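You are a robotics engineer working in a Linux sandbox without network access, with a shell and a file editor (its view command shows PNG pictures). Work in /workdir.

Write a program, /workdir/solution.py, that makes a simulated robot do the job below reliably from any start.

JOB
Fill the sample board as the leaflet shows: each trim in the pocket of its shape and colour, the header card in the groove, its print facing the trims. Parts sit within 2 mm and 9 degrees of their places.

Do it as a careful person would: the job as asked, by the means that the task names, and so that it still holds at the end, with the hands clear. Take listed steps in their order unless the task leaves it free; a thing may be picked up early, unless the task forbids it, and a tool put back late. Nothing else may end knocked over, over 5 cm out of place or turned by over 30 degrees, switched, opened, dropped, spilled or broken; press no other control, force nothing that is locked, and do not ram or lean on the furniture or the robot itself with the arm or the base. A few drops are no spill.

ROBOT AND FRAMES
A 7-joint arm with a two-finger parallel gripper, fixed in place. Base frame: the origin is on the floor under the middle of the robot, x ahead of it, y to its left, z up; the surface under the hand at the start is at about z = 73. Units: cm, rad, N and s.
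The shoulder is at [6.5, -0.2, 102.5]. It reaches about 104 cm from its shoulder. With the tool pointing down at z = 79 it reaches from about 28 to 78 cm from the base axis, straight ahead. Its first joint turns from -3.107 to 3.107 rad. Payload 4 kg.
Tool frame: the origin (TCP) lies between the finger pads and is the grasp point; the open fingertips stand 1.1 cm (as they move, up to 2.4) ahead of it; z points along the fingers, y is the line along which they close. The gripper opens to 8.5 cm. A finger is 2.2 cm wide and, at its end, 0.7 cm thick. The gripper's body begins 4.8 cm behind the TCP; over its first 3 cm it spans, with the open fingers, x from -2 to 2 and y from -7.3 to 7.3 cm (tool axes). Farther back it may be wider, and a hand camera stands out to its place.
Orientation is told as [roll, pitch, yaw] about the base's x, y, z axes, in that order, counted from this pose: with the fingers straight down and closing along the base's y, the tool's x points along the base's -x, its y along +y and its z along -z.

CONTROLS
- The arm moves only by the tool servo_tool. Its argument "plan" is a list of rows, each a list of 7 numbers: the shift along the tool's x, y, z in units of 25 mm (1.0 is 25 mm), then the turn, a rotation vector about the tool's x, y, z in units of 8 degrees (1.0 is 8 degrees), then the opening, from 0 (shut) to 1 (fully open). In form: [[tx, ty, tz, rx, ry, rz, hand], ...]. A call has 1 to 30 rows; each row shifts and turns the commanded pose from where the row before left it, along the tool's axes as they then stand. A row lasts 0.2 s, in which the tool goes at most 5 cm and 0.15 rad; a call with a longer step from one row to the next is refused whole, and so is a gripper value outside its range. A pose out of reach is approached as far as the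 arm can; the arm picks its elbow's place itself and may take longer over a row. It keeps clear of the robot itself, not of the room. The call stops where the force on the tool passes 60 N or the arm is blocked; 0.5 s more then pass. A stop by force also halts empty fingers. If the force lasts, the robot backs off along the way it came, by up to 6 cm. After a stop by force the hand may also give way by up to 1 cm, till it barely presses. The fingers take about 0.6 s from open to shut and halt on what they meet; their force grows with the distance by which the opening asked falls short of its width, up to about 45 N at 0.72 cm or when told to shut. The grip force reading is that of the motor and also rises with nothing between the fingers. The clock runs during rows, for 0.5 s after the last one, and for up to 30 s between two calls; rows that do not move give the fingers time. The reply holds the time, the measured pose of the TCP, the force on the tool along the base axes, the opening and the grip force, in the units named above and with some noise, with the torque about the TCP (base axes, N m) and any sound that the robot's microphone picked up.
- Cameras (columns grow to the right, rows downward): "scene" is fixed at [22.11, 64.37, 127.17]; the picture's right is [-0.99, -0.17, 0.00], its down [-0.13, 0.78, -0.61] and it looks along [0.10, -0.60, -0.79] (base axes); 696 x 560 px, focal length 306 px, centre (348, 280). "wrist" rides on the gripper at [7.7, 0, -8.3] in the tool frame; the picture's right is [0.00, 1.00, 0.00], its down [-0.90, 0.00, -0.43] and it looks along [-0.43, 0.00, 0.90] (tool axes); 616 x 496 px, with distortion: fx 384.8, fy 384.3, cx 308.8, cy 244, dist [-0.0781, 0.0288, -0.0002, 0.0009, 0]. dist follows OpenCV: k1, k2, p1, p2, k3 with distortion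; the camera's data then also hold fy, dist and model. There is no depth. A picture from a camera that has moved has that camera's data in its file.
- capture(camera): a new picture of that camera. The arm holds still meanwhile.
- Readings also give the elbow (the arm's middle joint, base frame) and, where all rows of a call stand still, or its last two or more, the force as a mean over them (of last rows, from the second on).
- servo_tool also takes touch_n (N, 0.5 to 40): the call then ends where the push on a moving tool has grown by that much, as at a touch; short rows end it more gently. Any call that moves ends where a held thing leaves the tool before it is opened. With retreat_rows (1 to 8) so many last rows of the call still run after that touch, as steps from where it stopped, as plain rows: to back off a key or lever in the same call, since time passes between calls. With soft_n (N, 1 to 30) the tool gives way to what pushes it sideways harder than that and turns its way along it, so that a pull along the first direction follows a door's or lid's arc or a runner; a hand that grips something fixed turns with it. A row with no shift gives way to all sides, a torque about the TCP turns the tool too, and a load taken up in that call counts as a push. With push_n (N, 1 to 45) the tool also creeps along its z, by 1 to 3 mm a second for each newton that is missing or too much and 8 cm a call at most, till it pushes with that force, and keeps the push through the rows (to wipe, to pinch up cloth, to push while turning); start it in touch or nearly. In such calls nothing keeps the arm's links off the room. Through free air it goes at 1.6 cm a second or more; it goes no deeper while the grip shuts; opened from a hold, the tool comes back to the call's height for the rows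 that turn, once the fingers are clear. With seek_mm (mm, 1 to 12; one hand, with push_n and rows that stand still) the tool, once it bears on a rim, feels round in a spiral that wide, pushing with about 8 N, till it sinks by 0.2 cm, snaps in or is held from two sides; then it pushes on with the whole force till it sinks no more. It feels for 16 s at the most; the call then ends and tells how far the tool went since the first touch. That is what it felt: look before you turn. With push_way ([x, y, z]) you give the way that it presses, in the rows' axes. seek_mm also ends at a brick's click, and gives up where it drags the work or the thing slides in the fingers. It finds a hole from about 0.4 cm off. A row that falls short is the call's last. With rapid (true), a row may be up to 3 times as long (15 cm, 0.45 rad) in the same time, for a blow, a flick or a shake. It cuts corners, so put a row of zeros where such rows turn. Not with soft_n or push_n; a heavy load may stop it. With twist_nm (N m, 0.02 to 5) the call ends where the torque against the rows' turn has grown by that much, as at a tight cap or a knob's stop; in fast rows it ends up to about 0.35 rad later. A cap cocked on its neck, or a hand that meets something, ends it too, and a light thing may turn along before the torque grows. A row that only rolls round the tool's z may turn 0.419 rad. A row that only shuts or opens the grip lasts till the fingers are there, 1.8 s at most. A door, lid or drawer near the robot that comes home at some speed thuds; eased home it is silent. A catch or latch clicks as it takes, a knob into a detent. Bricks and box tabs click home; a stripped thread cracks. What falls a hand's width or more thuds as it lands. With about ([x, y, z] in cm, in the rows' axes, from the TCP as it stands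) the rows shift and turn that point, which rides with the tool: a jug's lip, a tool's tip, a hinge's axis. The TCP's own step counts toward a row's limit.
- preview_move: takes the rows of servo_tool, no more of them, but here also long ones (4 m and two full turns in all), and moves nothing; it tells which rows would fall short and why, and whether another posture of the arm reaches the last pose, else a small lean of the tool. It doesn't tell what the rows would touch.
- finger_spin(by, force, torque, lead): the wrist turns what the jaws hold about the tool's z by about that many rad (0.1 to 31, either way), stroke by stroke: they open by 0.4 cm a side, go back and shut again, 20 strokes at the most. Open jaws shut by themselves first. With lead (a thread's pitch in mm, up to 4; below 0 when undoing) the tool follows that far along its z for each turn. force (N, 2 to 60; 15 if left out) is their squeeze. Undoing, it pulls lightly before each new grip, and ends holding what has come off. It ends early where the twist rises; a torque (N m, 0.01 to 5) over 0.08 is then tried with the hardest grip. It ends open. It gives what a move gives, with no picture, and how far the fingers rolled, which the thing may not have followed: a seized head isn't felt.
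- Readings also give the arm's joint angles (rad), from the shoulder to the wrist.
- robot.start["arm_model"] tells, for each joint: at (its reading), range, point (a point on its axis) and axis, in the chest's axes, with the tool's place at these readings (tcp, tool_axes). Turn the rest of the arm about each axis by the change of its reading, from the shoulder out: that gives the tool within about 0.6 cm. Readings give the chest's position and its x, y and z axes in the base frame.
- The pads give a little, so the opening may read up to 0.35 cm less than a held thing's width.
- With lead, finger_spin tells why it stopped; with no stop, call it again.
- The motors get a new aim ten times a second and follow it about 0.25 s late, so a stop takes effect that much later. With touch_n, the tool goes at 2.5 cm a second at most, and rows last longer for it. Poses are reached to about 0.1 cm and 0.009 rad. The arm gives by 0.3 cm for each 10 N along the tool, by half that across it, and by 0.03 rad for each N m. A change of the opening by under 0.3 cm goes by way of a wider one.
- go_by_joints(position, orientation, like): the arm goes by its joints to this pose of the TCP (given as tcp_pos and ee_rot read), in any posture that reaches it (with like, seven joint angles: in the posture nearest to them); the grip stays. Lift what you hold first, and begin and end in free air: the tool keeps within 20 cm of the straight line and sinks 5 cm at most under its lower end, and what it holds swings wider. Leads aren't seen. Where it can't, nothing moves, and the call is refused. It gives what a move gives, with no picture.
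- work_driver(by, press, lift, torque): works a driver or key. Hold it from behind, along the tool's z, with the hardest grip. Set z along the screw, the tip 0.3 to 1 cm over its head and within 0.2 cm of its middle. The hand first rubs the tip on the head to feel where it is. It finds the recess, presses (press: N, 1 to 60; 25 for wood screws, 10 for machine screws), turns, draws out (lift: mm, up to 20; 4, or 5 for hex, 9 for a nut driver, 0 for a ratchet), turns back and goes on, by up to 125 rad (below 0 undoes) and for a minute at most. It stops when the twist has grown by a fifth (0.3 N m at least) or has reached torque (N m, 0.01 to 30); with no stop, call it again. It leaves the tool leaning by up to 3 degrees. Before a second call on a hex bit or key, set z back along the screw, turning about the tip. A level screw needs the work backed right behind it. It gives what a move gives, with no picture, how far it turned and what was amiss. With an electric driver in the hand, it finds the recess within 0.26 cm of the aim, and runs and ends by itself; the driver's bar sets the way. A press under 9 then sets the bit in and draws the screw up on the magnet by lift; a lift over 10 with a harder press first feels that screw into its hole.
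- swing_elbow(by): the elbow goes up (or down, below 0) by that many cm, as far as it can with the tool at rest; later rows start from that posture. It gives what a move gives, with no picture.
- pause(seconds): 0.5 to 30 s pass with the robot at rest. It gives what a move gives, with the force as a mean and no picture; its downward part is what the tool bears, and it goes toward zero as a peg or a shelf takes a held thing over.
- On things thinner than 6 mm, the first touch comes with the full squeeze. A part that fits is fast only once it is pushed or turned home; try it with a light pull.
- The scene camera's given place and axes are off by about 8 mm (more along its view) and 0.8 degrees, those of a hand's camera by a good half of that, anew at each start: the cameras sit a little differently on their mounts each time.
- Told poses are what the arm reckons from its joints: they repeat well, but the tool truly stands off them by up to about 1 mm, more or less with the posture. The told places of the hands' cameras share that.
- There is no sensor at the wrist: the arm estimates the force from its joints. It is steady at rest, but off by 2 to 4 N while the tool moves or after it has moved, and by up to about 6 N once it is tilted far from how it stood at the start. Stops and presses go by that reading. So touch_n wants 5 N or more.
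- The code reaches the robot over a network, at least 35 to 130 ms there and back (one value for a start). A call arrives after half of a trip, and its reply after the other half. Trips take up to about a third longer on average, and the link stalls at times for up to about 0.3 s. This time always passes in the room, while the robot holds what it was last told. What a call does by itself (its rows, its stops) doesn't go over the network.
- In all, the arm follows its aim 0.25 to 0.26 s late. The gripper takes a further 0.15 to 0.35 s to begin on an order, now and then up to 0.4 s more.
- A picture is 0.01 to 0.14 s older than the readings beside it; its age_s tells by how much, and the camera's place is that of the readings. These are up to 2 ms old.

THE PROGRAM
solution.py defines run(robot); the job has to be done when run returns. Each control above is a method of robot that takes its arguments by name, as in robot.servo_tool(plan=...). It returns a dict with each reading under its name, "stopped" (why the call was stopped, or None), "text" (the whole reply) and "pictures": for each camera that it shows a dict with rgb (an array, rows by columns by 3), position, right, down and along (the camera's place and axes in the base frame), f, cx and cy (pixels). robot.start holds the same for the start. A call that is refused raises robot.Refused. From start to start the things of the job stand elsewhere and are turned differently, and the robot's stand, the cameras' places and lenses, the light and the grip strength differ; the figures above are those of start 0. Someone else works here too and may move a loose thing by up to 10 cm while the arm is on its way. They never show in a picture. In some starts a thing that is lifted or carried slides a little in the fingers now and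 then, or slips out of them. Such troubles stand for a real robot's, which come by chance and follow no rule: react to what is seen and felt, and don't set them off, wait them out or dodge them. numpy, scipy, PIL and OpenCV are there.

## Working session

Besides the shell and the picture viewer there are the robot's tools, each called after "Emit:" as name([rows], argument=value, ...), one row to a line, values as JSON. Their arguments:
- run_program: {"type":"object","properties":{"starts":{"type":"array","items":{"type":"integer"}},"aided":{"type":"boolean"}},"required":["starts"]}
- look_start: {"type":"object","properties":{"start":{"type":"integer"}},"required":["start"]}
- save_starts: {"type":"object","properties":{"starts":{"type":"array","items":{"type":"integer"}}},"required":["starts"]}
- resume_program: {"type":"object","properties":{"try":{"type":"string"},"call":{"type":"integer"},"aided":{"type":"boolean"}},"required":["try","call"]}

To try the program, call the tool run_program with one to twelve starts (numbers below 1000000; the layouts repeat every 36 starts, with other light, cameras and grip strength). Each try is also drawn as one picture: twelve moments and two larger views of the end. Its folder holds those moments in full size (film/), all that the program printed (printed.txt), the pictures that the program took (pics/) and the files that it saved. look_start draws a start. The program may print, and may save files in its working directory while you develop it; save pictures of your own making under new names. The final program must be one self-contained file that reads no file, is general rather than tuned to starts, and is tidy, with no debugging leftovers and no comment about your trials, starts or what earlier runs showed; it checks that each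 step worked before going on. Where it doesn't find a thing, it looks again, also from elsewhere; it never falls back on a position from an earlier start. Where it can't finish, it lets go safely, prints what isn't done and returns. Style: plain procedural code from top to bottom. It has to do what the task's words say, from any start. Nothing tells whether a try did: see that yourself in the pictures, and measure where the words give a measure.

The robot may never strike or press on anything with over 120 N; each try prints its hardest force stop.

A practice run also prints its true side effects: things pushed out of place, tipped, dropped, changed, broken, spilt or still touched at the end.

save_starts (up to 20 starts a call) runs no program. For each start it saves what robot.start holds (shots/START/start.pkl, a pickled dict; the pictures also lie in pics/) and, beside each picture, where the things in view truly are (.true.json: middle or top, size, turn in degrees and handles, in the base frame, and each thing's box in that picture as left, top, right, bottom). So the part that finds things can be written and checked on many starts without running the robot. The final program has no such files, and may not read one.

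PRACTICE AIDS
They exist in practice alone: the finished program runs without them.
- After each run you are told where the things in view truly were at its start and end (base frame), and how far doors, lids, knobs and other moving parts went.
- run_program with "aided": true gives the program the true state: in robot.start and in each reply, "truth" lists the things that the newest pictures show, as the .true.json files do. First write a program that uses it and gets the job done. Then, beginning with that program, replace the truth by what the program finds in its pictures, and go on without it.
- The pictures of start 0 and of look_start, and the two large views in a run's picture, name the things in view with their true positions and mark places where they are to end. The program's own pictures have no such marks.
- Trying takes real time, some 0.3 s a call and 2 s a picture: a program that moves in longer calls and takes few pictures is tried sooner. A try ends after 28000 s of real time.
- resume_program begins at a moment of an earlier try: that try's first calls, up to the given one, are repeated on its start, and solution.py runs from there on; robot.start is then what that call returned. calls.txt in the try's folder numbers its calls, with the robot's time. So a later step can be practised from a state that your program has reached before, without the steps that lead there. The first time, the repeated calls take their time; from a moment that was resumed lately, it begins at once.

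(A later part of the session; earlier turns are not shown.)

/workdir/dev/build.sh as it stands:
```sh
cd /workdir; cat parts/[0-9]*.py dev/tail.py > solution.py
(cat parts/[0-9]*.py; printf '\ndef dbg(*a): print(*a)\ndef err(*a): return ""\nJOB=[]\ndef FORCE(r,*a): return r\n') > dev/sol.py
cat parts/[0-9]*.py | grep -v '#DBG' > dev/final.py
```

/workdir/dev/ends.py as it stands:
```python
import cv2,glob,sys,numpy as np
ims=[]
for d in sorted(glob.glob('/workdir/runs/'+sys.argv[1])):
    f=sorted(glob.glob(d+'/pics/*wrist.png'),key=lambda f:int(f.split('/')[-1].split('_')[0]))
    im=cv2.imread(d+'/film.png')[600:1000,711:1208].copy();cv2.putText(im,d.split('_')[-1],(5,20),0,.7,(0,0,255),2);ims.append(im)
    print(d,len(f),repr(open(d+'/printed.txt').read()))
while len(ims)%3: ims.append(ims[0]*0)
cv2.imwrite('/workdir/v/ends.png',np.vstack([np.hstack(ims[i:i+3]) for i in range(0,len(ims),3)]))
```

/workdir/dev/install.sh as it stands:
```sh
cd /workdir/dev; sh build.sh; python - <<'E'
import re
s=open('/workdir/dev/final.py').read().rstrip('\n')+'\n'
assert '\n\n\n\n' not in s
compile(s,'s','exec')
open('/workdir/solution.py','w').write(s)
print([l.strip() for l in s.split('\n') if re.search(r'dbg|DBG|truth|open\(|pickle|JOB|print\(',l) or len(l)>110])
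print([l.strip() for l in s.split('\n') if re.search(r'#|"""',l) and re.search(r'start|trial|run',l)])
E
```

View /workdir/v/ends.png

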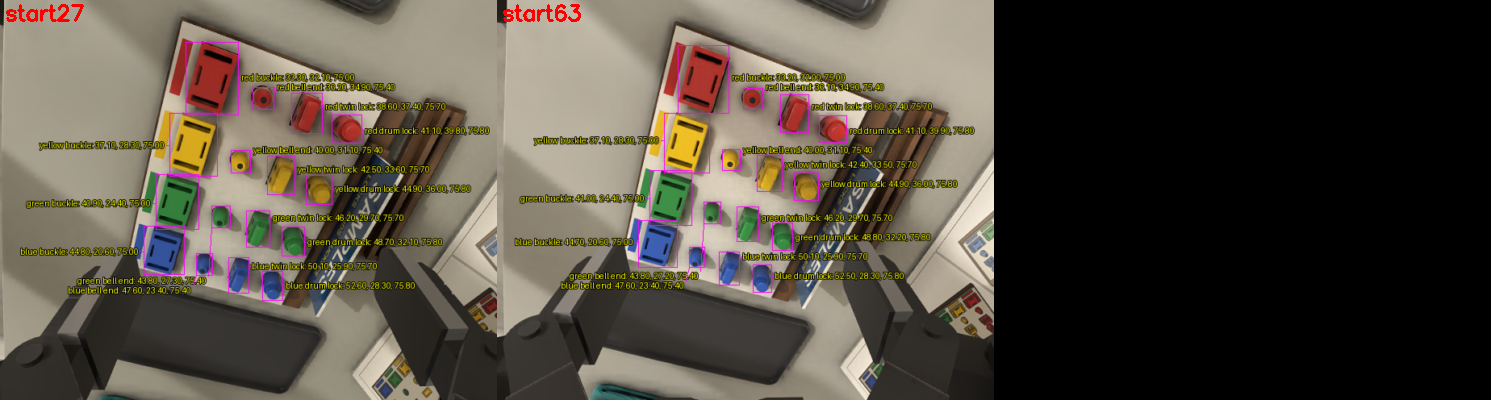

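```bash
cd /workdir && sh dev/install.sh && cp solution.py dev/final_v2.py && grep -n "DBG\|truth\|open(\|pickle" solution.py; wc -l solution.py; python -c "import solution"
```

```text
['print("The sample board was not found.")', 'print(f"The robot refused a move: {refusal}")', 'print(f"Not done: the {part.colour} {part.kind} is not in its place.")']
['"""A drum lock\'s pose, spun so that its y runs through the dark cord hole in its side.', '"""Poses from start to end, one for each row; spin is the turn about the vertical."""']
1786 solution.py
```

Emit:
run_program(starts=[30,31,32,33,34,35])

```text
start 30: the program ran to its end; ended at 651 s after 358 calls; force stops 0; side effects: none; picture: runs/033_start30/film.png
truly, at the start (base frame, cm): red buckle middle [66.5, 19.1, 73.6], turned -112.0 degrees; yellow buckle middle [5.2, 47.7, 73.6], turned 64.0 degrees; green buckle middle [22.3, 49.1, 74.0], turned 48.0 degrees; blue buckle middle [49.8, 13.4, 74.0], turned -38.0 degrees; red bell end middle [46.2, 3.0, 74.0], turned 178.0 degrees; yellow bell end middle [22.3, 29.1, 74.0], turned 175.0 degrees; green bell end middle [16.7, 46.4, 74.4], turned -26.0 degrees; blue bell end middle [70.8, 23.2, 74.0], turned -30.0 degrees; red twin lock middle [27.1, 55.7, 74.7], turned 88.0 degrees; yellow twin lock middle [16.4, 31.8, 74.3], turned 125.0 degrees; green twin lock middle [34.7, 21.4, 74.3], turned 126.0 degrees; blue twin lock middle [75.4, 27.2, 74.3], turned 46.0 degrees; red drum lock middle [30.2, 17.4, 74.4], turned -25.0 degrees; yellow drum lock middle [31.9, 52.3, 74.8], turned -105.0 degrees; green drum lock middle [35.8, 12.5, 74.4], turned 155.0 degrees; blue drum lock middle [43.2, 9.9, 74.4], turned -113.0 degrees
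truly, at the end (base frame, cm): red buckle middle [29.8, 35.6, 75.0], turned -45.0 degrees; yellow buckle middle [33.6, 31.7, 75.0], turned 135.0 degrees; green buckle middle [37.4, 28.0, 75.0], turned -45.0 degrees; blue buckle middle [41.2, 24.2, 75.0], turned -45.0 degrees; red bell end middle [32.6, 38.4, 75.4], turned 178.0 degrees; yellow bell end middle [36.5, 34.6, 75.4], turned 175.0 degrees; green bell end middle [40.3, 30.8, 75.4], turned -169.0 degrees; blue bell end middle [44.1, 27.0, 75.4], turned 30.0 degrees; red twin lock middle [35.1, 40.9, 75.7], turned 135.0 degrees; yellow twin lock middle [38.9, 37.1, 75.7], turned 135.0 degrees; green twin lock middle [42.8, 33.2, 75.7], turned 135.0 degrees; blue twin lock middle [46.5, 29.4, 75.7], turned 134.0 degrees; red drum lock middle [37.5, 43.4, 75.8], turned -45.0 degrees; yellow drum lock middle [41.4, 39.5, 75.8], turned -45.0 degrees; green drum lock middle [45.2, 35.7, 75.8], turned 135.0 degrees; blue drum lock middle [49.0, 31.9, 75.8], turned -42.0 degrees

start 31: the program ran to its end; ended at 542 s after 304 calls; force stops 0; side effects: none; picture: runs/033_start31/film.png
truly, at the start (base frame, cm): red buckle middle [34.1, 22.8, 73.6], turned 79.0 degrees; yellow buckle middle [42.4, 60.3, 73.6], turned -135.0 degrees; green buckle middle [26.9, 61.0, 74.0], turned -49.0 degrees; blue buckle middle [48.9, 23.2, 74.0], turned -74.0 degrees; red bell end middle [45.8, 7.4, 74.0], turned 65.0 degrees; yellow bell end middle [24.1, 39.2, 74.0], turned -173.0 degrees; green bell end middle [38.8, 67.8, 74.0], turned 53.0 degrees; red twin lock middle [23.8, 52.5, 74.7], turned -171.0 degrees; yellow twin lock middle [7.0, 49.8, 74.3], turned 178.0 degrees; green twin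 lock middle [25.4, 33.4, 74.3], turned 82.0 degrees; blue twin lock middle [39.6, 17.8, 74.3], turned 104.0 degrees; red drum lock middle [71.0, 35.3, 74.4], turned 22.0 degrees; yellow drum lock middle [15.6, 40.9, 74.4], turned -68.0 degrees; green drum lock middle [61.5, 42.9, 74.4], turned 30.0 degrees; blue drum lock middle [62.9, 22.2, 74.4], turned -171.0 degrees; header card middle [51.9, 51.3, 76.5], turned -40.0 degrees
truly, at the end (base frame, cm): red buckle middle [29.8, 42.7, 75.0], turned 135.0 degrees; yellow buckle middle [33.6, 38.8, 75.0], turned -45.0 degrees; green buckle middle [37.5, 35.0, 75.0], turned -45.0 degrees; blue buckle middle [41.2, 31.2, 75.0], turned -45.0 degrees; red bell end middle [32.6, 45.5, 75.4], turned 65.0 degrees; yellow bell end middle [36.4, 41.7, 75.4], turned -173.0 degrees; green bell end middle [40.2, 37.8, 75.4], turned 53.0 degrees; blue bell end middle [44.1, 34.0, 75.4], turned -13.0 degrees; red twin lock middle [35.0, 48.0, 75.7], turned 135.0 degrees; yellow twin lock middle [38.9, 44.2, 75.7], turned 135.0 degrees; green twin lock middle [42.8, 40.4, 75.7], turned 135.0 degrees; blue twin lock middle [46.6, 36.5, 75.7], turned 135.0 degrees; red drum lock middle [37.6, 50.4, 75.8], turned 132.0 degrees; yellow drum lock middle [41.3, 46.6, 75.8], turned -45.0 degrees; green drum lock middle [45.2, 42.8, 75.8], turned 135.0 degrees; blue drum lock middle [49.0, 39.0, 75.8], turned 138.0 degrees

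start 32: the program ran to its end; ended at 936 s after 471 calls; force stops 0; side effects: none; picture: runs/033_start32/film.png
truly, at the start (base frame, cm): red buckle middle [72.0, 39.9, 73.6], turned -79.0 degrees; yellow buckle middle [46.5, 63.8, 73.6], turned -24.0 degrees; green buckle middle [36.5, 59.0, 74.0], turned 87.0 degrees; blue buckle middle [64.4, 19.7, 74.0], turned -128.0 degrees; red bell end middle [44.0, 20.7, 74.0], turned -44.0 degrees; yellow bell end middle [34.0, 33.9, 74.0], turned 41.0 degrees; green bell end middle [32.7, 29.3, 74.0], turned 60.0 degrees; blue bell end middle [46.7, 14.6, 74.0], turned 10.0 degrees; red twin lock middle [19.6, 56.7, 74.3], turned -175.0 degrees; yellow twin lock middle [20.8, 43.3, 74.3], turned -72.0 degrees; green twin lock middle [49.6, 71.8, 74.3], turned 52.0 degrees; blue twin lock middle [59.5, 8.1, 74.3], turned -8.0 degrees; red drum lock middle [42.7, 24.3, 74.4], turned -172.0 degrees; yellow drum lock middle [54.4, 56.6, 74.4], turned -155.0 degrees; green drum lock middle [65.6, 9.9, 73.9], turned 44.0 degrees; blue drum lock middle [65.0, 28.0, 74.8], turned 41.0 degrees
truly, at the end (base frame, cm): red buckle middle [40.3, 39.1, 75.0], turned 135.0 degrees; yellow buckle middle [44.2, 35.3, 75.0], turned -45.0 degrees; green buckle middle [48.0, 31.5, 75.0], turned 135.0 degrees; blue buckle middle [51.8, 27.7, 75.0], turned 135.0 degrees; red bell end middle [43.2, 41.9, 75.4], turned -44.0 degrees; yellow bell end middle [47.0, 38.1, 75.4], turned 41.0 degrees; green bell end middle [50.9, 34.3, 75.4], turned 59.0 degrees; blue bell end middle [54.7, 30.4, 75.4], turned 10.0 degrees; red twin lock middle [45.7, 44.4, 75.7], turned 135.0 degrees; yellow twin lock middle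 [49.4, 40.6, 75.7], turned -44.0 degrees; green twin lock middle [53.3, 36.8, 75.7], turned -45.0 degrees; blue twin lock middle [57.2, 33.0, 75.7], turned -44.0 degrees; red drum lock middle [48.2, 46.9, 75.8], turned 133.0 degrees; yellow drum lock middle [52.0, 43.1, 75.8], turned -44.0 degrees; green drum lock middle [55.8, 39.3, 75.8], turned 134.0 degrees; blue drum lock middle [59.6, 35.4, 75.8], turned 136.0 degrees

start 33: the program ran to its end; ended at 572 s after 308 calls; force stops 0; side effects: none; picture: runs/033_start33/film.png
truly, at the start (base frame, cm): red buckle middle [35.6, 18.0, 73.6], turned 87.0 degrees; yellow buckle middle [46.8, 52.3, 73.6], turned 143.0 degrees; green buckle middle [27.2, 26.6, 73.6], turned -31.0 degrees; blue buckle middle [68.4, 22.6, 74.0], turned -33.0 degrees; red bell end middle [64.1, 29.8, 74.0], turned 139.0 degrees; yellow bell end middle [18.6, 35.5, 74.0], turned -99.0 degrees; green bell end middle [20.0, 47.1, 74.0], turned 6.0 degrees; blue bell end middle [68.7, 8.0, 74.0], turned 34.0 degrees; red twin lock middle [38.7, 64.3, 74.3], turned 61.0 degrees; yellow twin lock middle [37.3, 52.0, 74.7], turned -144.0 degrees; green twin lock middle [16.0, 43.7, 74.3], turned 152.0 degrees; blue twin lock middle [48.3, 3.5, 74.3], turned -50.0 degrees; red drum lock middle [81.3, 26.2, 74.4], turned 164.0 degrees; yellow drum lock middle [42.4, 6.6, 74.4], turned 45.0 degrees; green drum lock middle [60.8, 9.8, 74.8], turned 87.0 degrees; blue drum lock middle [63.8, 21.3, 74.8], turned -44.0 degrees
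truly, at the end (base frame, cm): red buckle middle [36.8, 28.5, 75.0], turned 135.0 degrees; yellow buckle middle [40.7, 24.7, 75.0], turned 135.0 degrees; green buckle middle [44.4, 20.9, 75.0], turned -45.0 degrees; blue buckle middle [48.3, 17.1, 75.0], turned -45.0 degrees; red bell end middle [39.7, 31.3, 75.4], turned 169.0 degrees; yellow bell end middle [43.5, 27.6, 75.4], turned -98.0 degrees; green bell end middle [47.3, 23.7, 75.4], turned 126.0 degrees; blue bell end middle [51.2, 19.9, 75.4], turned 109.0 degrees; red twin lock middle [42.2, 33.8, 75.7], turned 135.0 degrees; yellow twin lock middle [46.0, 30.0, 75.7], turned 135.0 degrees; green twin lock middle [49.8, 26.1, 75.7], turned 135.0 degrees; blue twin lock middle [53.6, 22.4, 75.7], turned -46.0 degrees; red drum lock middle [44.7, 36.3, 75.8], turned -48.0 degrees; yellow drum lock middle [48.4, 32.5, 75.8], turned 136.0 degrees; green drum lock middle [52.2, 28.6, 75.8], turned 136.0 degrees; blue drum lock middle [56.1, 24.9, 75.8], turned -45.0 degrees

start 34: the program ran to its end; ended at 589 s after 321 calls; force stops 0; side effects: none; picture: runs/033_start34/film.png
truly, at the start (base frame, cm): red buckle middle [47.5, 10.5, 73.6], turned 107.0 degrees; yellow buckle middle [43.1, 62.9, 73.6], turned 170.0 degrees; green buckle middle [50.2, 47.8, 74.0], turned -56.0 degrees; blue buckle middle [71.2, 16.3, 74.0], turned -103.0 degrees; red bell end middle [60.7, -6.2, 74.0], turned -107.0 degrees; yellow bell end middle [24.1, 45.3, 74.0], turned -40.0 degrees; green bell end middle [54.9, 43.4, 74.0], turned 64.0 degrees; blue bell end middle [79.9, 26.5, 74.0], turned 168.0 degrees; red twin lock middle [37.0, 17.2, 74.3], turned 57.0 degrees; yellow twin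 lock middle [58.5, 46.7, 74.3], turned 120.0 degrees; green twin lock middle [27.5, 31.5, 74.3], turned -172.0 degrees; blue twin lock middle [84.9, 20.9, 74.3], turned -46.0 degrees; red drum lock middle [41.5, 18.7, 74.4], turned 44.0 degrees; yellow drum lock middle [32.8, 46.4, 74.4], turned 38.0 degrees; green drum lock middle [59.0, 2.4, 74.4], turned 51.0 degrees; blue drum lock middle [75.9, 30.6, 74.4], turned -116.0 degrees
truly, at the end (base frame, cm): red buckle middle [43.9, 28.5, 75.0], turned 135.0 degrees; yellow buckle middle [47.7, 24.7, 75.0], turned 135.0 degrees; green buckle middle [51.6, 20.9, 75.0], turned -45.0 degrees; blue buckle middle [55.3, 17.1, 75.0], turned 135.0 degrees; red bell end middle [46.8, 31.3, 75.4], turned -107.0 degrees; yellow bell end middle [50.6, 27.6, 75.4], turned -40.0 degrees; green bell end middle [54.4, 23.7, 75.4], turned 64.0 degrees; blue bell end middle [58.2, 19.9, 75.4], turned 168.0 degrees; red twin lock middle [49.2, 33.8, 75.7], turned 135.0 degrees; yellow twin lock middle [53.0, 30.0, 75.7], turned 135.0 degrees; green twin lock middle [56.9, 26.2, 75.7], turned 135.0 degrees; blue twin lock middle [60.7, 22.4, 75.7], turned -45.0 degrees; red drum lock middle [51.6, 36.3, 75.8], turned 136.0 degrees; yellow drum lock middle [55.4, 32.5, 75.8], turned -44.0 degrees; green drum lock middle [59.4, 28.6, 75.8], turned 136.0 degrees; blue drum lock middle [63.1, 24.9, 75.8], turned 138.0 degrees

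start 35: the program ran to its end; ended at 917 s after 451 calls; force stops 0; side effects: none; picture: runs/033_start35/film.png
truly, at the start (base frame, cm): red buckle middle [45.6, -25.7, 74.0], turned 79.0 degrees; yellow buckle middle [47.1, 16.8, 74.0], turned 1.0 degrees; green buckle middle [34.0, 20.9, 73.6], turned 59.0 degrees; blue buckle middle [63.9, -19.8, 73.6], turned -106.0 degrees; red bell end middle [48.4, -21.0, 74.4], turned 52.0 degrees; yellow bell end middle [30.4, 9.6, 74.0], turned 75.0 degrees; green bell end middle [42.3, 14.9, 74.4], turned 112.0 degrees; blue bell end middle [29.7, -13.6, 74.0], turned -85.0 degrees; red twin lock middle [34.5, 29.5, 74.3], turned 57.0 degrees; yellow twin lock middle [44.0, 25.4, 73.6], turned -150.0 degrees; green twin lock middle [64.4, 7.7, 74.3], turned 111.0 degrees; blue twin lock middle [38.5, -21.4, 74.7], turned 1.0 degrees; red drum lock middle [31.5, 1.7, 74.4], turned 170.0 degrees; yellow drum lock middle [40.9, 28.7, 74.4], turned -34.0 degrees; green drum lock middle [69.5, -31.7, 74.4], turned -28.0 degrees; blue drum lock middle [30.9, -24.5, 74.4], turned -40.0 degrees
truly, at the end (base frame, cm): red buckle middle [41.2, 4.1, 75.0], turned 90.0 degrees; yellow buckle middle [41.2, -1.3, 75.0], turned -90.0 degrees; green buckle middle [41.2, -6.8, 75.0], turned 90.0 degrees; blue buckle middle [41.2, -12.1, 75.0], turned -90.0 degrees; red bell end middle [45.2, 4.1, 75.4], turned 126.0 degrees; yellow bell end middle [45.2, -1.3, 75.4], turned 75.0 degrees; green bell end middle [45.3, -6.7, 75.4], turned 112.0 degrees; blue bell end middle [45.2, -12.1, 75.4], turned -86.0 degrees; red twin lock middle [48.7, 4.1, 75.7], turned 90.0 degrees; yellow twin lock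 middle [48.7, -1.3, 75.7], turned 89.0 degrees; green twin lock middle [48.7, -6.7, 75.7], turned 90.0 degrees; blue twin lock middle [48.7, -12.2, 75.7], turned 90.0 degrees; red drum lock middle [52.2, 4.1, 75.8], turned 89.0 degrees; yellow drum lock middle [52.2, -1.3, 75.8], turned 88.0 degrees; green drum lock middle [52.2, -6.7, 75.8], turned 92.0 degrees; blue drum lock middle [52.2, -12.1, 75.8], turned -90.0 degrees
```

```bash
cd /workdir/dev && python ends.py '033*'; ls ../runs/033_start32; grep -c . ../runs/033_start32/calls.txt; head -5 ../runs/033_start32/calls.txt | cut -c1-250; for s in 30 31 32 33 34 35; do echo $s; grep -i "left the tool\|thud" ../runs/033_start$s/calls.txt | cut -c1-200; done
```

```text
/workdir/runs/033_start30 104 ''
/workdir/runs/033_start31 89 ''
/workdir/runs/033_start32 130 ''
/workdir/runs/033_start33 86 ''
/workdir/runs/033_start34 92 ''
/workdir/runs/033_start35 120 ''
calls.txt
film
film.png
pics
printed.txt
solution.py
471
1 6.1 s servo_tool
2 6.2 s capture
3 12.1 s servo_tool
4 12.2 s capture
5 16.2 s servo_tool
30
31
32
33
34
35
```

View /workdir/v/ends.png

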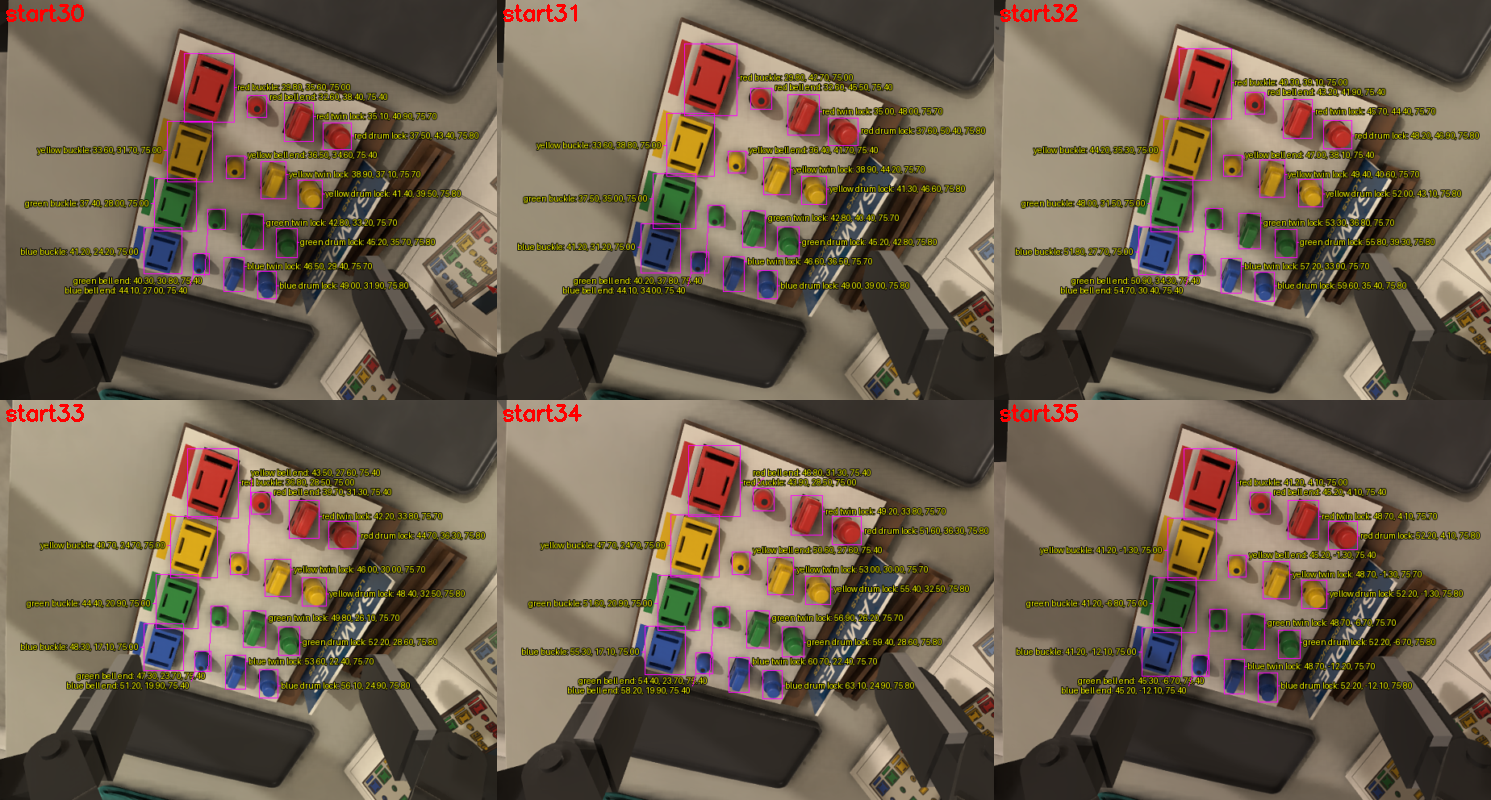

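Emit:
run_program(starts=[401,408,415,422,429,436])

```text
start 401: the program ran to its end; ended at 586 s after 332 calls; force stops 0; side effects: none; picture: runs/034_start401/film.png
truly, at the start (base frame, cm): red buckle middle [60.0, 4.8, 73.6], turned 128.0 degrees; yellow buckle middle [40.8, 27.8, 73.6], turned 162.0 degrees; green buckle middle [44.3, 70.9, 73.6], turned 69.0 degrees; blue buckle middle [69.7, 20.7, 74.0], turned 49.0 degrees; red bell end middle [74.5, 29.9, 74.4], turned 141.0 degrees; green bell end middle [38.1, 23.2, 74.0], turned 45.0 degrees; blue bell end middle [54.8, 12.0, 74.0], turned -179.0 degrees; red twin lock middle [26.3, 37.1, 74.3], turned -94.0 degrees; yellow twin lock middle [26.8, 53.9, 74.3], turned -67.0 degrees; green twin lock middle [43.3, 52.9, 74.7], turned 10.0 degrees; blue twin lock middle [46.3, 21.8, 74.3], turned 61.0 degrees; red drum lock middle [64.9, 12.5, 74.8], turned 162.0 degrees; yellow drum lock middle [24.5, 45.2, 74.4], turned 3.0 degrees; green drum lock middle [47.7, 16.1, 74.4], turned -7.0 degrees; blue drum lock middle [80.8, 29.5, 74.4], turned 107.0 degrees; header card middle [66.3, 41.9, 76.5], turned -44.0 degrees
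truly, at the end (base frame, cm): red buckle middle [44.0, 35.6, 75.0], turned 135.0 degrees; yellow buckle middle [47.7, 31.8, 75.0], turned 134.0 degrees; green buckle middle [51.5, 28.0, 75.0], turned -45.0 degrees; blue buckle middle [55.3, 24.1, 75.0], turned -45.0 degrees; red bell end middle [46.8, 38.4, 75.4], turned 111.0 degrees; yellow bell end middle [50.5, 34.7, 75.4], turned -104.0 degrees; green bell end middle [54.4, 30.8, 75.4], turned 44.0 degrees; blue bell end middle [58.2, 27.0, 75.4], turned 180.0 degrees; red twin lock middle [49.2, 40.9, 75.7], turned -45.0 degrees; yellow twin lock middle [53.0, 37.1, 75.7], turned -45.0 degrees; green twin lock middle [56.9, 33.3, 75.7], turned -44.0 degrees; blue twin lock middle [60.7, 29.4, 75.7], turned 135.0 degrees; red drum lock middle [51.7, 43.4, 75.8], turned 133.0 degrees; yellow drum lock middle [55.6, 39.6, 75.8], turned -46.0 degrees; green drum lock middle [59.3, 35.7, 75.8], turned -45.0 degrees; blue drum lock middle [63.1, 31.9, 75.8], turned 127.0 degrees
truly, parts that move: brown mailer right inner wall turns from 90 (shut) to 0 (open) degrees: 0 at the start, 0 to 0 on the way, 0 at the end; brown mailer right lid wing turns from 90 (shut) to 0 (open) degrees: 0 at the start, 0 to 0 on the way, 0 at the end

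start 408: the program ran to its end; ended at 671 s after 373 calls; force stops 0; side effects: none; picture: runs/034_start408/film.png
truly, at the start (base frame, cm): red buckle middle [72.7, -5.5, 73.6], turned -167.0 degrees; yellow buckle middle [69.2, 44.5, 73.6], turned 121.0 degrees; green buckle middle [72.9, 51.4, 73.6], turned 84.0 degrees; blue buckle middle [61.7, 2.5, 74.0], turned 3.0 degrees; red bell end middle [69.6, 7.5, 74.0], turned -89.0 degrees; yellow bell end middle [65.6, 39.5, 74.0], turned -138.0 degrees; green bell end middle [51.4, 43.8, 74.4], turned -35.0 degrees; blue bell end middle [36.1, 2.2, 74.0], turned -130.0 degrees; red twin lock middle [69.8, 39.3, 74.3], turned -32.0 degrees; yellow twin lock middle [37.8, 35.0, 74.3], turned 146.0 degrees; green twin lock middle [36.1, 52.3, 74.3], turned 174.0 degrees; blue twin lock middle [43.7, 4.1, 74.7], turned 128.0 degrees; red drum lock middle [48.0, 0.7, 74.8], turned 113.0 degrees; yellow drum lock middle [37.4, 45.7, 74.4], turned -2.0 degrees; green drum lock middle [35.1, 16.0, 74.4], turned 128.0 degrees; blue drum lock middle [70.7, 0.4, 74.4], turned 9.0 degrees
truly, at the end (base frame, cm): red buckle middle [46.2, 34.1, 75.0], turned -90.0 degrees; yellow buckle middle [46.2, 28.7, 75.0], turned 90.0 degrees; green buckle middle [46.2, 23.3, 75.0], turned 91.0 degrees; blue buckle middle [46.2, 17.9, 75.0], turned 90.0 degrees; red bell end middle [50.3, 34.1, 75.4], turned -134.0 degrees; yellow bell end middle [50.2, 28.7, 75.4], turned 163.0 degrees; green bell end middle [50.2, 23.3, 75.4], turned -94.0 degrees; blue bell end middle [50.3, 17.9, 75.4], turned -130.0 degrees; red twin lock middle [53.7, 34.1, 75.7], turned -90.0 degrees; yellow twin lock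 middle [53.7, 28.7, 75.7], turned 90.0 degrees; green twin lock middle [53.7, 23.3, 75.7], turned 90.0 degrees; blue twin lock middle [53.7, 17.8, 75.7], turned 90.0 degrees; red drum lock middle [57.2, 34.1, 75.8], turned 91.0 degrees; yellow drum lock middle [57.2, 28.7, 75.8], turned -90.0 degrees; green drum lock middle [57.2, 23.2, 75.8], turned 89.0 degrees; blue drum lock middle [57.2, 17.9, 75.8], turned -90.0 degrees

start 415: the program ran to its end; ended at 589 s after 320 calls; force stops 0; side effects: none; picture: runs/034_start415/film.png
truly, at the start (base frame, cm): red buckle middle [47.7, 23.6, 74.0], turned 29.0 degrees; yellow buckle middle [6.1, 48.3, 73.6], turned -113.0 degrees; green buckle middle [18.4, 55.4, 74.0], turned -151.0 degrees; blue buckle middle [44.5, 8.0, 73.6], turned 180.0 degrees; red bell end middle [37.0, 12.3, 74.0], turned 131.0 degrees; yellow bell end middle [14.3, 35.1, 74.0], turned -9.0 degrees; green bell end middle [20.1, 29.3, 74.0], turned 140.0 degrees; blue bell end middle [57.8, 31.5, 74.4], turned 142.0 degrees; red twin lock middle [29.4, 56.1, 74.7], turned -53.0 degrees; yellow twin lock middle [36.5, 76.2, 74.3], turned 121.0 degrees; green twin lock middle [9.8, 38.0, 74.3], turned -94.0 degrees; blue twin lock middle [57.8, 17.8, 74.3], turned 172.0 degrees; red drum lock middle [67.0, 33.0, 74.4], turned -174.0 degrees; yellow drum lock middle [24.8, 22.8, 74.4], turned 172.0 degrees; green drum lock middle [52.0, 18.2, 74.8], turned -151.0 degrees; blue drum lock middle [39.5, 55.6, 74.4], turned -36.0 degrees
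truly, at the end (base frame, cm): red buckle middle [26.2, 39.2, 75.0], turned -45.0 degrees; yellow buckle middle [30.1, 35.3, 75.0], turned -45.0 degrees; green buckle middle [33.9, 31.4, 75.0], turned 135.0 degrees; blue buckle middle [37.7, 27.7, 75.0], turned 135.0 degrees; red bell end middle [29.1, 41.9, 75.4], turned 130.0 degrees; yellow bell end middle [32.9, 38.1, 75.4], turned -9.0 degrees; green bell end middle [36.7, 34.3, 75.4], turned 140.0 degrees; blue bell end middle [40.6, 30.5, 75.4], turned 142.0 degrees; red twin lock middle [31.5, 44.4, 75.7], turned -45.0 degrees; yellow twin lock middle [35.3, 40.6, 75.7], turned 135.0 degrees; green twin lock middle [39.2, 36.8, 75.7], turned -45.0 degrees; blue twin lock middle [43.0, 33.0, 75.7], turned 135.0 degrees; red drum lock middle [34.0, 46.9, 75.8], turned -45.0 degrees; yellow drum lock middle [37.8, 43.0, 75.8], turned 135.0 degrees; green drum lock middle [41.6, 39.3, 75.8], turned -44.0 degrees; blue drum lock middle [45.5, 35.4, 75.8], turned -43.0 degrees

start 422: the program ran to its end; ended at 757 s after 391 calls; force stops 0; side effects: none; picture: runs/034_start422/film.png
truly, at the start (base frame, cm): red buckle middle [52.0, 7.9, 73.6], turned 138.0 degrees; yellow buckle middle [42.8, 68.3, 73.6], turned -139.0 degrees; green buckle middle [41.8, 56.4, 74.0], turned 138.0 degrees; blue buckle middle [66.8, 23.6, 74.0], turned 178.0 degrees; red bell end middle [65.9, 38.6, 74.0], turned 158.0 degrees; yellow bell end middle [19.6, 36.2, 74.0], turned 87.0 degrees; green bell end middle [57.9, 49.5, 74.0], turned 76.0 degrees; blue bell end middle [78.9, 29.4, 74.0], turned 11.0 degrees; red twin lock middle [23.4, 30.3, 74.3], turned 150.0 degrees; yellow twin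 lock middle [50.5, 57.0, 74.3], turned -64.0 degrees; green twin lock middle [28.1, 31.6, 74.3], turned 104.0 degrees; blue twin lock middle [57.4, 15.4, 74.7], turned -118.0 degrees; red drum lock middle [81.1, 25.9, 74.4], turned 139.0 degrees; yellow drum lock middle [17.9, 52.2, 74.4], turned -69.0 degrees; green drum lock middle [30.4, 26.5, 74.4], turned -112.0 degrees; blue drum lock middle [67.3, 13.3, 74.4], turned -8.0 degrees
truly, at the end (base frame, cm): red buckle middle [36.9, 35.6, 75.0], turned 135.0 degrees; yellow buckle middle [40.6, 31.8, 75.0], turned 135.0 degrees; green buckle middle [44.5, 27.9, 75.0], turned 134.0 degrees; blue buckle middle [48.3, 24.2, 75.0], turned 135.0 degrees; red bell end middle [39.7, 38.4, 75.4], turned -173.0 degrees; yellow bell end middle [43.5, 34.6, 75.4], turned 86.0 degrees; green bell end middle [47.3, 30.8, 75.4], turned 76.0 degrees; blue bell end middle [51.2, 26.9, 75.4], turned 11.0 degrees; red twin lock middle [42.1, 40.8, 75.7], turned 134.0 degrees; yellow twin lock middle [46.0, 37.2, 75.7], turned 135.0 degrees; green twin lock middle [49.8, 33.2, 75.7], turned 135.0 degrees; blue twin lock middle [53.6, 29.4, 75.7], turned -45.0 degrees; red drum lock middle [44.6, 43.3, 75.8], turned -48.0 degrees; yellow drum lock middle [48.5, 39.6, 75.8], turned -44.0 degrees; green drum lock middle [52.2, 35.6, 75.8], turned -45.0 degrees; blue drum lock middle [56.1, 32.0, 75.8], turned 139.0 degrees

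start 429: the program ran to its end; ended at 514 s after 295 calls; force stops 0; side effects: none; picture: runs/034_start429/film.png
truly, at the start (base frame, cm): red buckle middle [35.6, 17.9, 73.6], turned 87.0 degrees; yellow buckle middle [46.8, 52.3, 73.6], turned 143.0 degrees; green buckle middle [27.2, 26.6, 73.6], turned -31.0 degrees; blue buckle middle [68.4, 22.6, 74.0], turned -33.0 degrees; red bell end middle [64.1, 29.8, 74.0], turned 139.0 degrees; yellow bell end middle [18.6, 35.5, 74.0], turned -99.0 degrees; green bell end middle [20.0, 47.1, 74.0], turned 6.0 degrees; blue bell end middle [68.7, 8.0, 74.0], turned 34.0 degrees; red twin lock middle [38.7, 64.3, 74.3], turned 61.0 degrees; yellow twin lock middle [37.3, 52.0, 74.7], turned -144.0 degrees; green twin lock middle [16.0, 43.7, 74.3], turned 152.0 degrees; blue twin lock middle [48.3, 3.5, 74.3], turned -50.0 degrees; red drum lock middle [81.3, 26.1, 74.4], turned 164.0 degrees; yellow drum lock middle [42.4, 6.6, 74.4], turned 45.0 degrees; green drum lock middle [60.8, 9.8, 74.8], turned 87.0 degrees; blue drum lock middle [63.8, 21.3, 74.8], turned -44.0 degrees
truly, at the end (base frame, cm): red buckle middle [36.8, 28.5, 75.0], turned 135.0 degrees; yellow buckle middle [40.6, 24.6, 75.0], turned 135.0 degrees; green buckle middle [44.5, 20.9, 75.0], turned -45.0 degrees; blue buckle middle [48.4, 17.0, 75.0], turned -45.0 degrees; red bell end middle [39.7, 31.3, 75.4], turned 168.0 degrees; yellow bell end middle [43.5, 27.6, 75.4], turned -98.0 degrees; green bell end middle [47.4, 23.7, 75.4], turned 126.0 degrees; blue bell end middle [51.2, 19.9, 75.4], turned 108.0 degrees; red twin lock middle [42.1, 33.8, 75.7], turned 135.0 degrees; yellow twin lock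 middle [46.0, 30.0, 75.7], turned 135.0 degrees; green twin lock middle [49.8, 26.2, 75.7], turned 135.0 degrees; blue twin lock middle [53.6, 22.3, 75.7], turned -45.0 degrees; red drum lock middle [44.7, 36.3, 75.8], turned -48.0 degrees; yellow drum lock middle [48.5, 32.5, 75.8], turned 135.0 degrees; green drum lock middle [52.3, 28.7, 75.8], turned 134.0 degrees; blue drum lock middle [56.1, 24.9, 75.8], turned -46.0 degrees

start 436: the program ran to its end; ended at 668 s after 359 calls; force stops 0; side effects: none; picture: runs/034_start436/film.png
truly, at the start (base frame, cm): red buckle middle [38.8, 21.3, 73.6], turned -30.0 degrees; yellow buckle middle [45.3, 60.5, 73.6], turned 104.0 degrees; green buckle middle [27.4, 55.2, 74.0], turned 6.0 degrees; blue buckle middle [67.2, 28.5, 74.0], turned 49.0 degrees; red bell end middle [54.6, 7.4, 74.0], turned -18.0 degrees; yellow bell end middle [22.0, 32.7, 74.0], turned 12.0 degrees; green bell end middle [32.4, 61.9, 74.4], turned -54.0 degrees; blue bell end middle [73.2, 32.5, 74.0], turned 138.0 degrees; red twin lock middle [16.8, 57.3, 74.3], turned -148.0 degrees; yellow twin lock middle [30.4, 68.9, 74.3], turned 142.0 degrees; green twin lock middle [14.2, 42.7, 74.3], turned -55.0 degrees; blue twin lock middle [44.1, 11.8, 74.3], turned 62.0 degrees; red drum lock middle [23.5, 37.8, 74.4], turned -138.0 degrees; yellow drum lock middle [27.5, 26.9, 74.4], turned -47.0 degrees; green drum lock middle [79.6, 30.0, 74.4], turned -69.0 degrees; blue drum lock middle [63.7, 42.0, 74.4], turned 96.0 degrees
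truly, at the end (base frame, cm): red buckle middle [33.3, 39.1, 75.0], turned -45.0 degrees; yellow buckle middle [37.0, 35.3, 75.0], turned 135.0 degrees; green buckle middle [40.9, 31.5, 75.0], turned -45.0 degrees; blue buckle middle [44.7, 27.6, 75.0], turned -45.0 degrees; red bell end middle [36.2, 42.0, 75.4], turned -18.0 degrees; yellow bell end middle [40.0, 38.2, 75.4], turned 11.0 degrees; green bell end middle [43.8, 34.3, 75.4], turned -143.0 degrees; blue bell end middle [47.7, 30.5, 75.4], turned 138.0 degrees; red twin lock middle [38.5, 44.4, 75.7], turned 135.0 degrees; yellow twin lock middle [42.4, 40.6, 75.7], turned 135.0 degrees; green twin lock middle [46.3, 36.8, 75.7], turned -45.0 degrees; blue twin lock middle [50.1, 33.0, 75.7], turned 135.0 degrees; red drum lock middle [41.1, 46.9, 75.8], turned 136.0 degrees; yellow drum lock middle [45.0, 43.1, 75.8], turned -45.0 degrees; green drum lock middle [48.7, 39.3, 75.8], turned -45.0 degrees; blue drum lock middle [52.5, 35.4, 75.8], turned 135.0 degrees
```

```bash
cd /workdir/dev && cat sheet.py && python sheet.py 033_start32 14 77 8
```

```text
import cv2,glob,sys,numpy as np
d=glob.glob('/workdir/runs/'+sys.argv[1])[0];a,b,n=map(int,sys.argv[2:5]);w=1540//n
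f=sorted(glob.glob(d+'/pics/*wrist.png'),key=lambda f:int(f.split('/')[-1].split('_')[0]));ims=[]
for p in range(a,min(b,len(f))):
    im=cv2.resize(cv2.imread(f[p])[100:420,128:488],(w,w*320//360),interpolation=cv2.INTER_AREA);cv2.putText(im,str(p),(2,13),0,.45,(255,255,0),1);ims.append(im)
while len(ims)%n: ims.append(ims[0]*0)
cv2.imwrite('/workdir/v/sheet.png',np.vstack([np.hstack(ims[i:i+n]) for i in range(0,len(ims),n)]))
```

View /workdir/v/sheet.png

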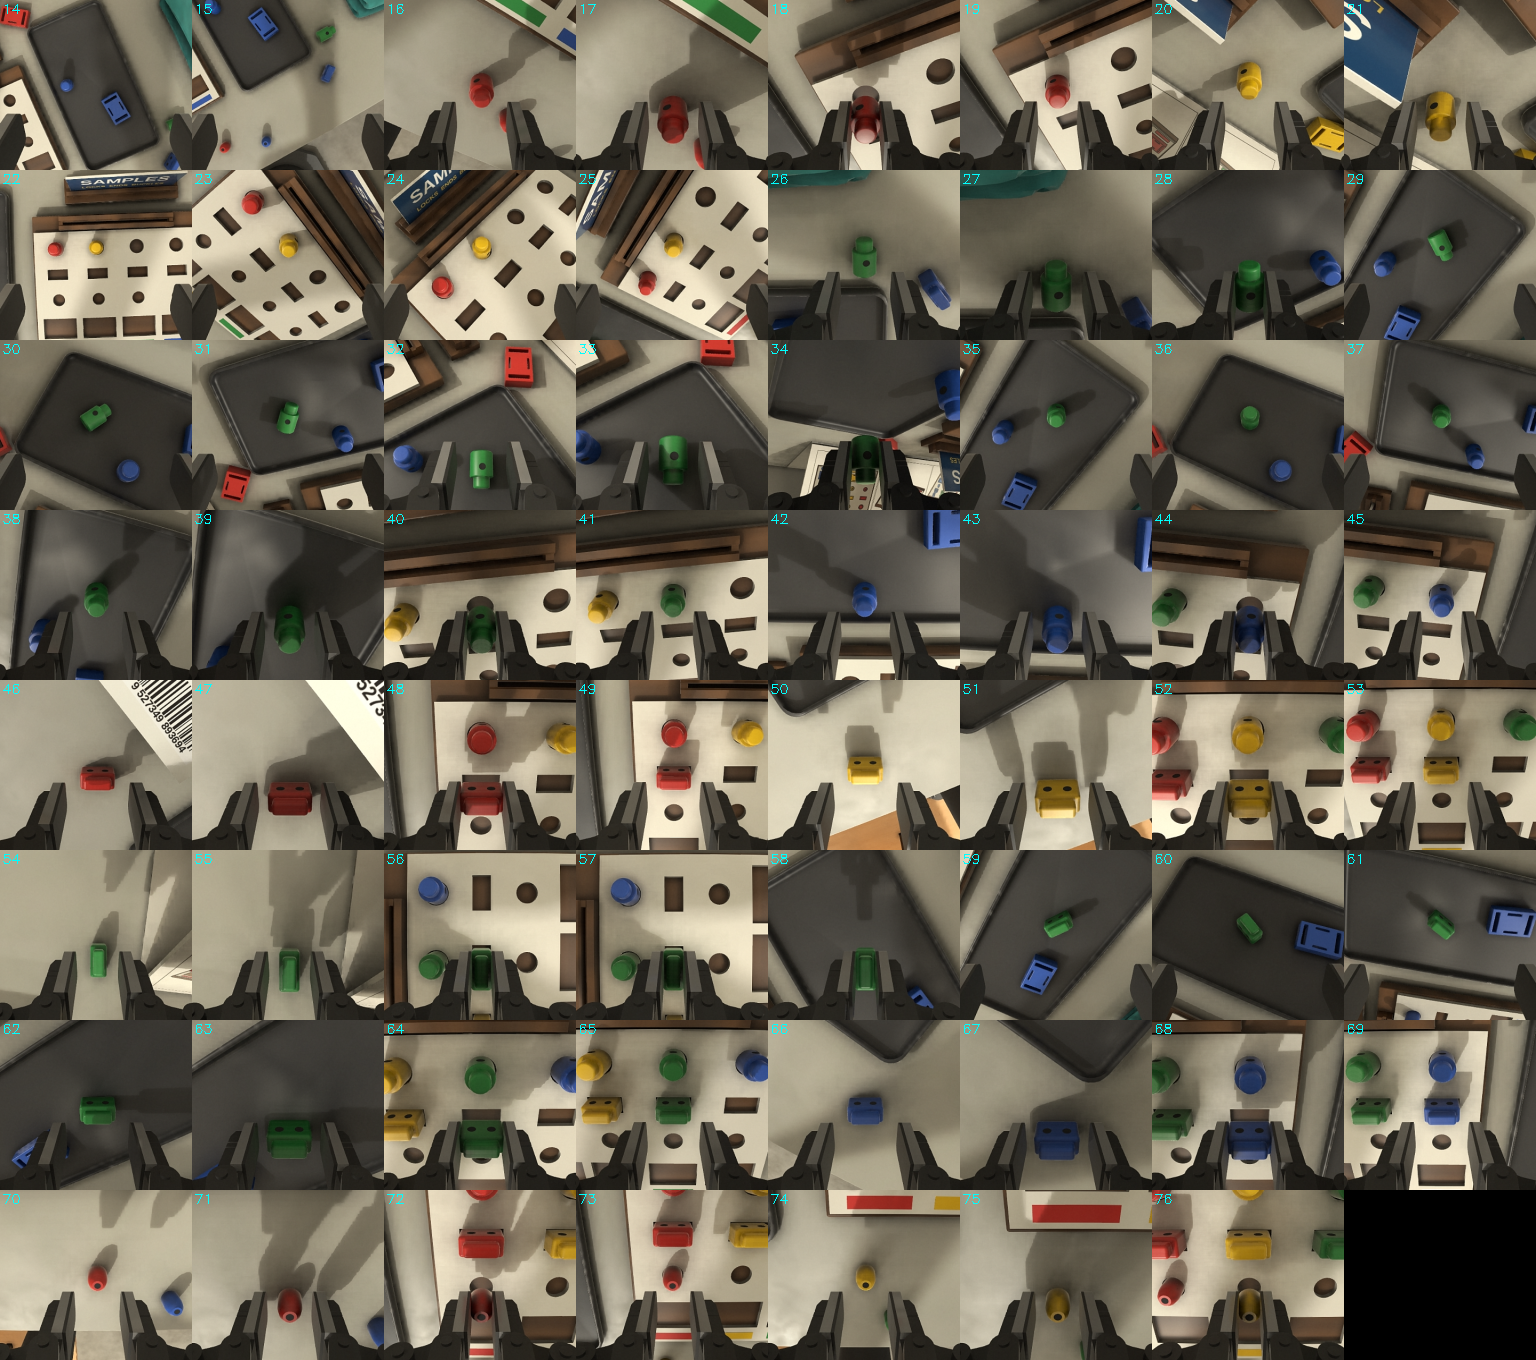

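```bash
cd /workdir/dev && python ends.py '034*'; cat ends.py; ls ../runs/034_start401/film | head -20
```

```text
/workdir/runs/034_start401 95 ''
/workdir/runs/034_start408 107 ''
/workdir/runs/034_start415 93 ''
/workdir/runs/034_start422 106 ''
/workdir/runs/034_start429 86 ''
/workdir/runs/034_start436 100 ''
import cv2,glob,sys,numpy as np
ims=[]
for d in sorted(glob.glob('/workdir/runs/'+sys.argv[1])):
    f=sorted(glob.glob(d+'/pics/*wrist.png'),key=lambda f:int(f.split('/')[-1].split('_')[0]))
    im=cv2.imread(d+'/film.png')[600:1000,711:1208].copy();cv2.putText(im,d.split('_')[-1],(5,20),0,.7,(0,0,255),2);ims.append(im)
    print(d,len(f),repr(open(d+'/printed.txt').read()))
while len(ims)%3: ims.append(ims[0]*0)
cv2.imwrite('/workdir/v/ends.png',np.vstack([np.hstack(ims[i:i+3]) for i in range(0,len(ims),3)]))
00_0s.png
01_27s.png
02_53s.png
03_95s.png
04_122s.png
05_152s.png
06_189s.png
07_239s.png
08_297s.png
09_391s.png
10_489s.png
11_586s.png
```

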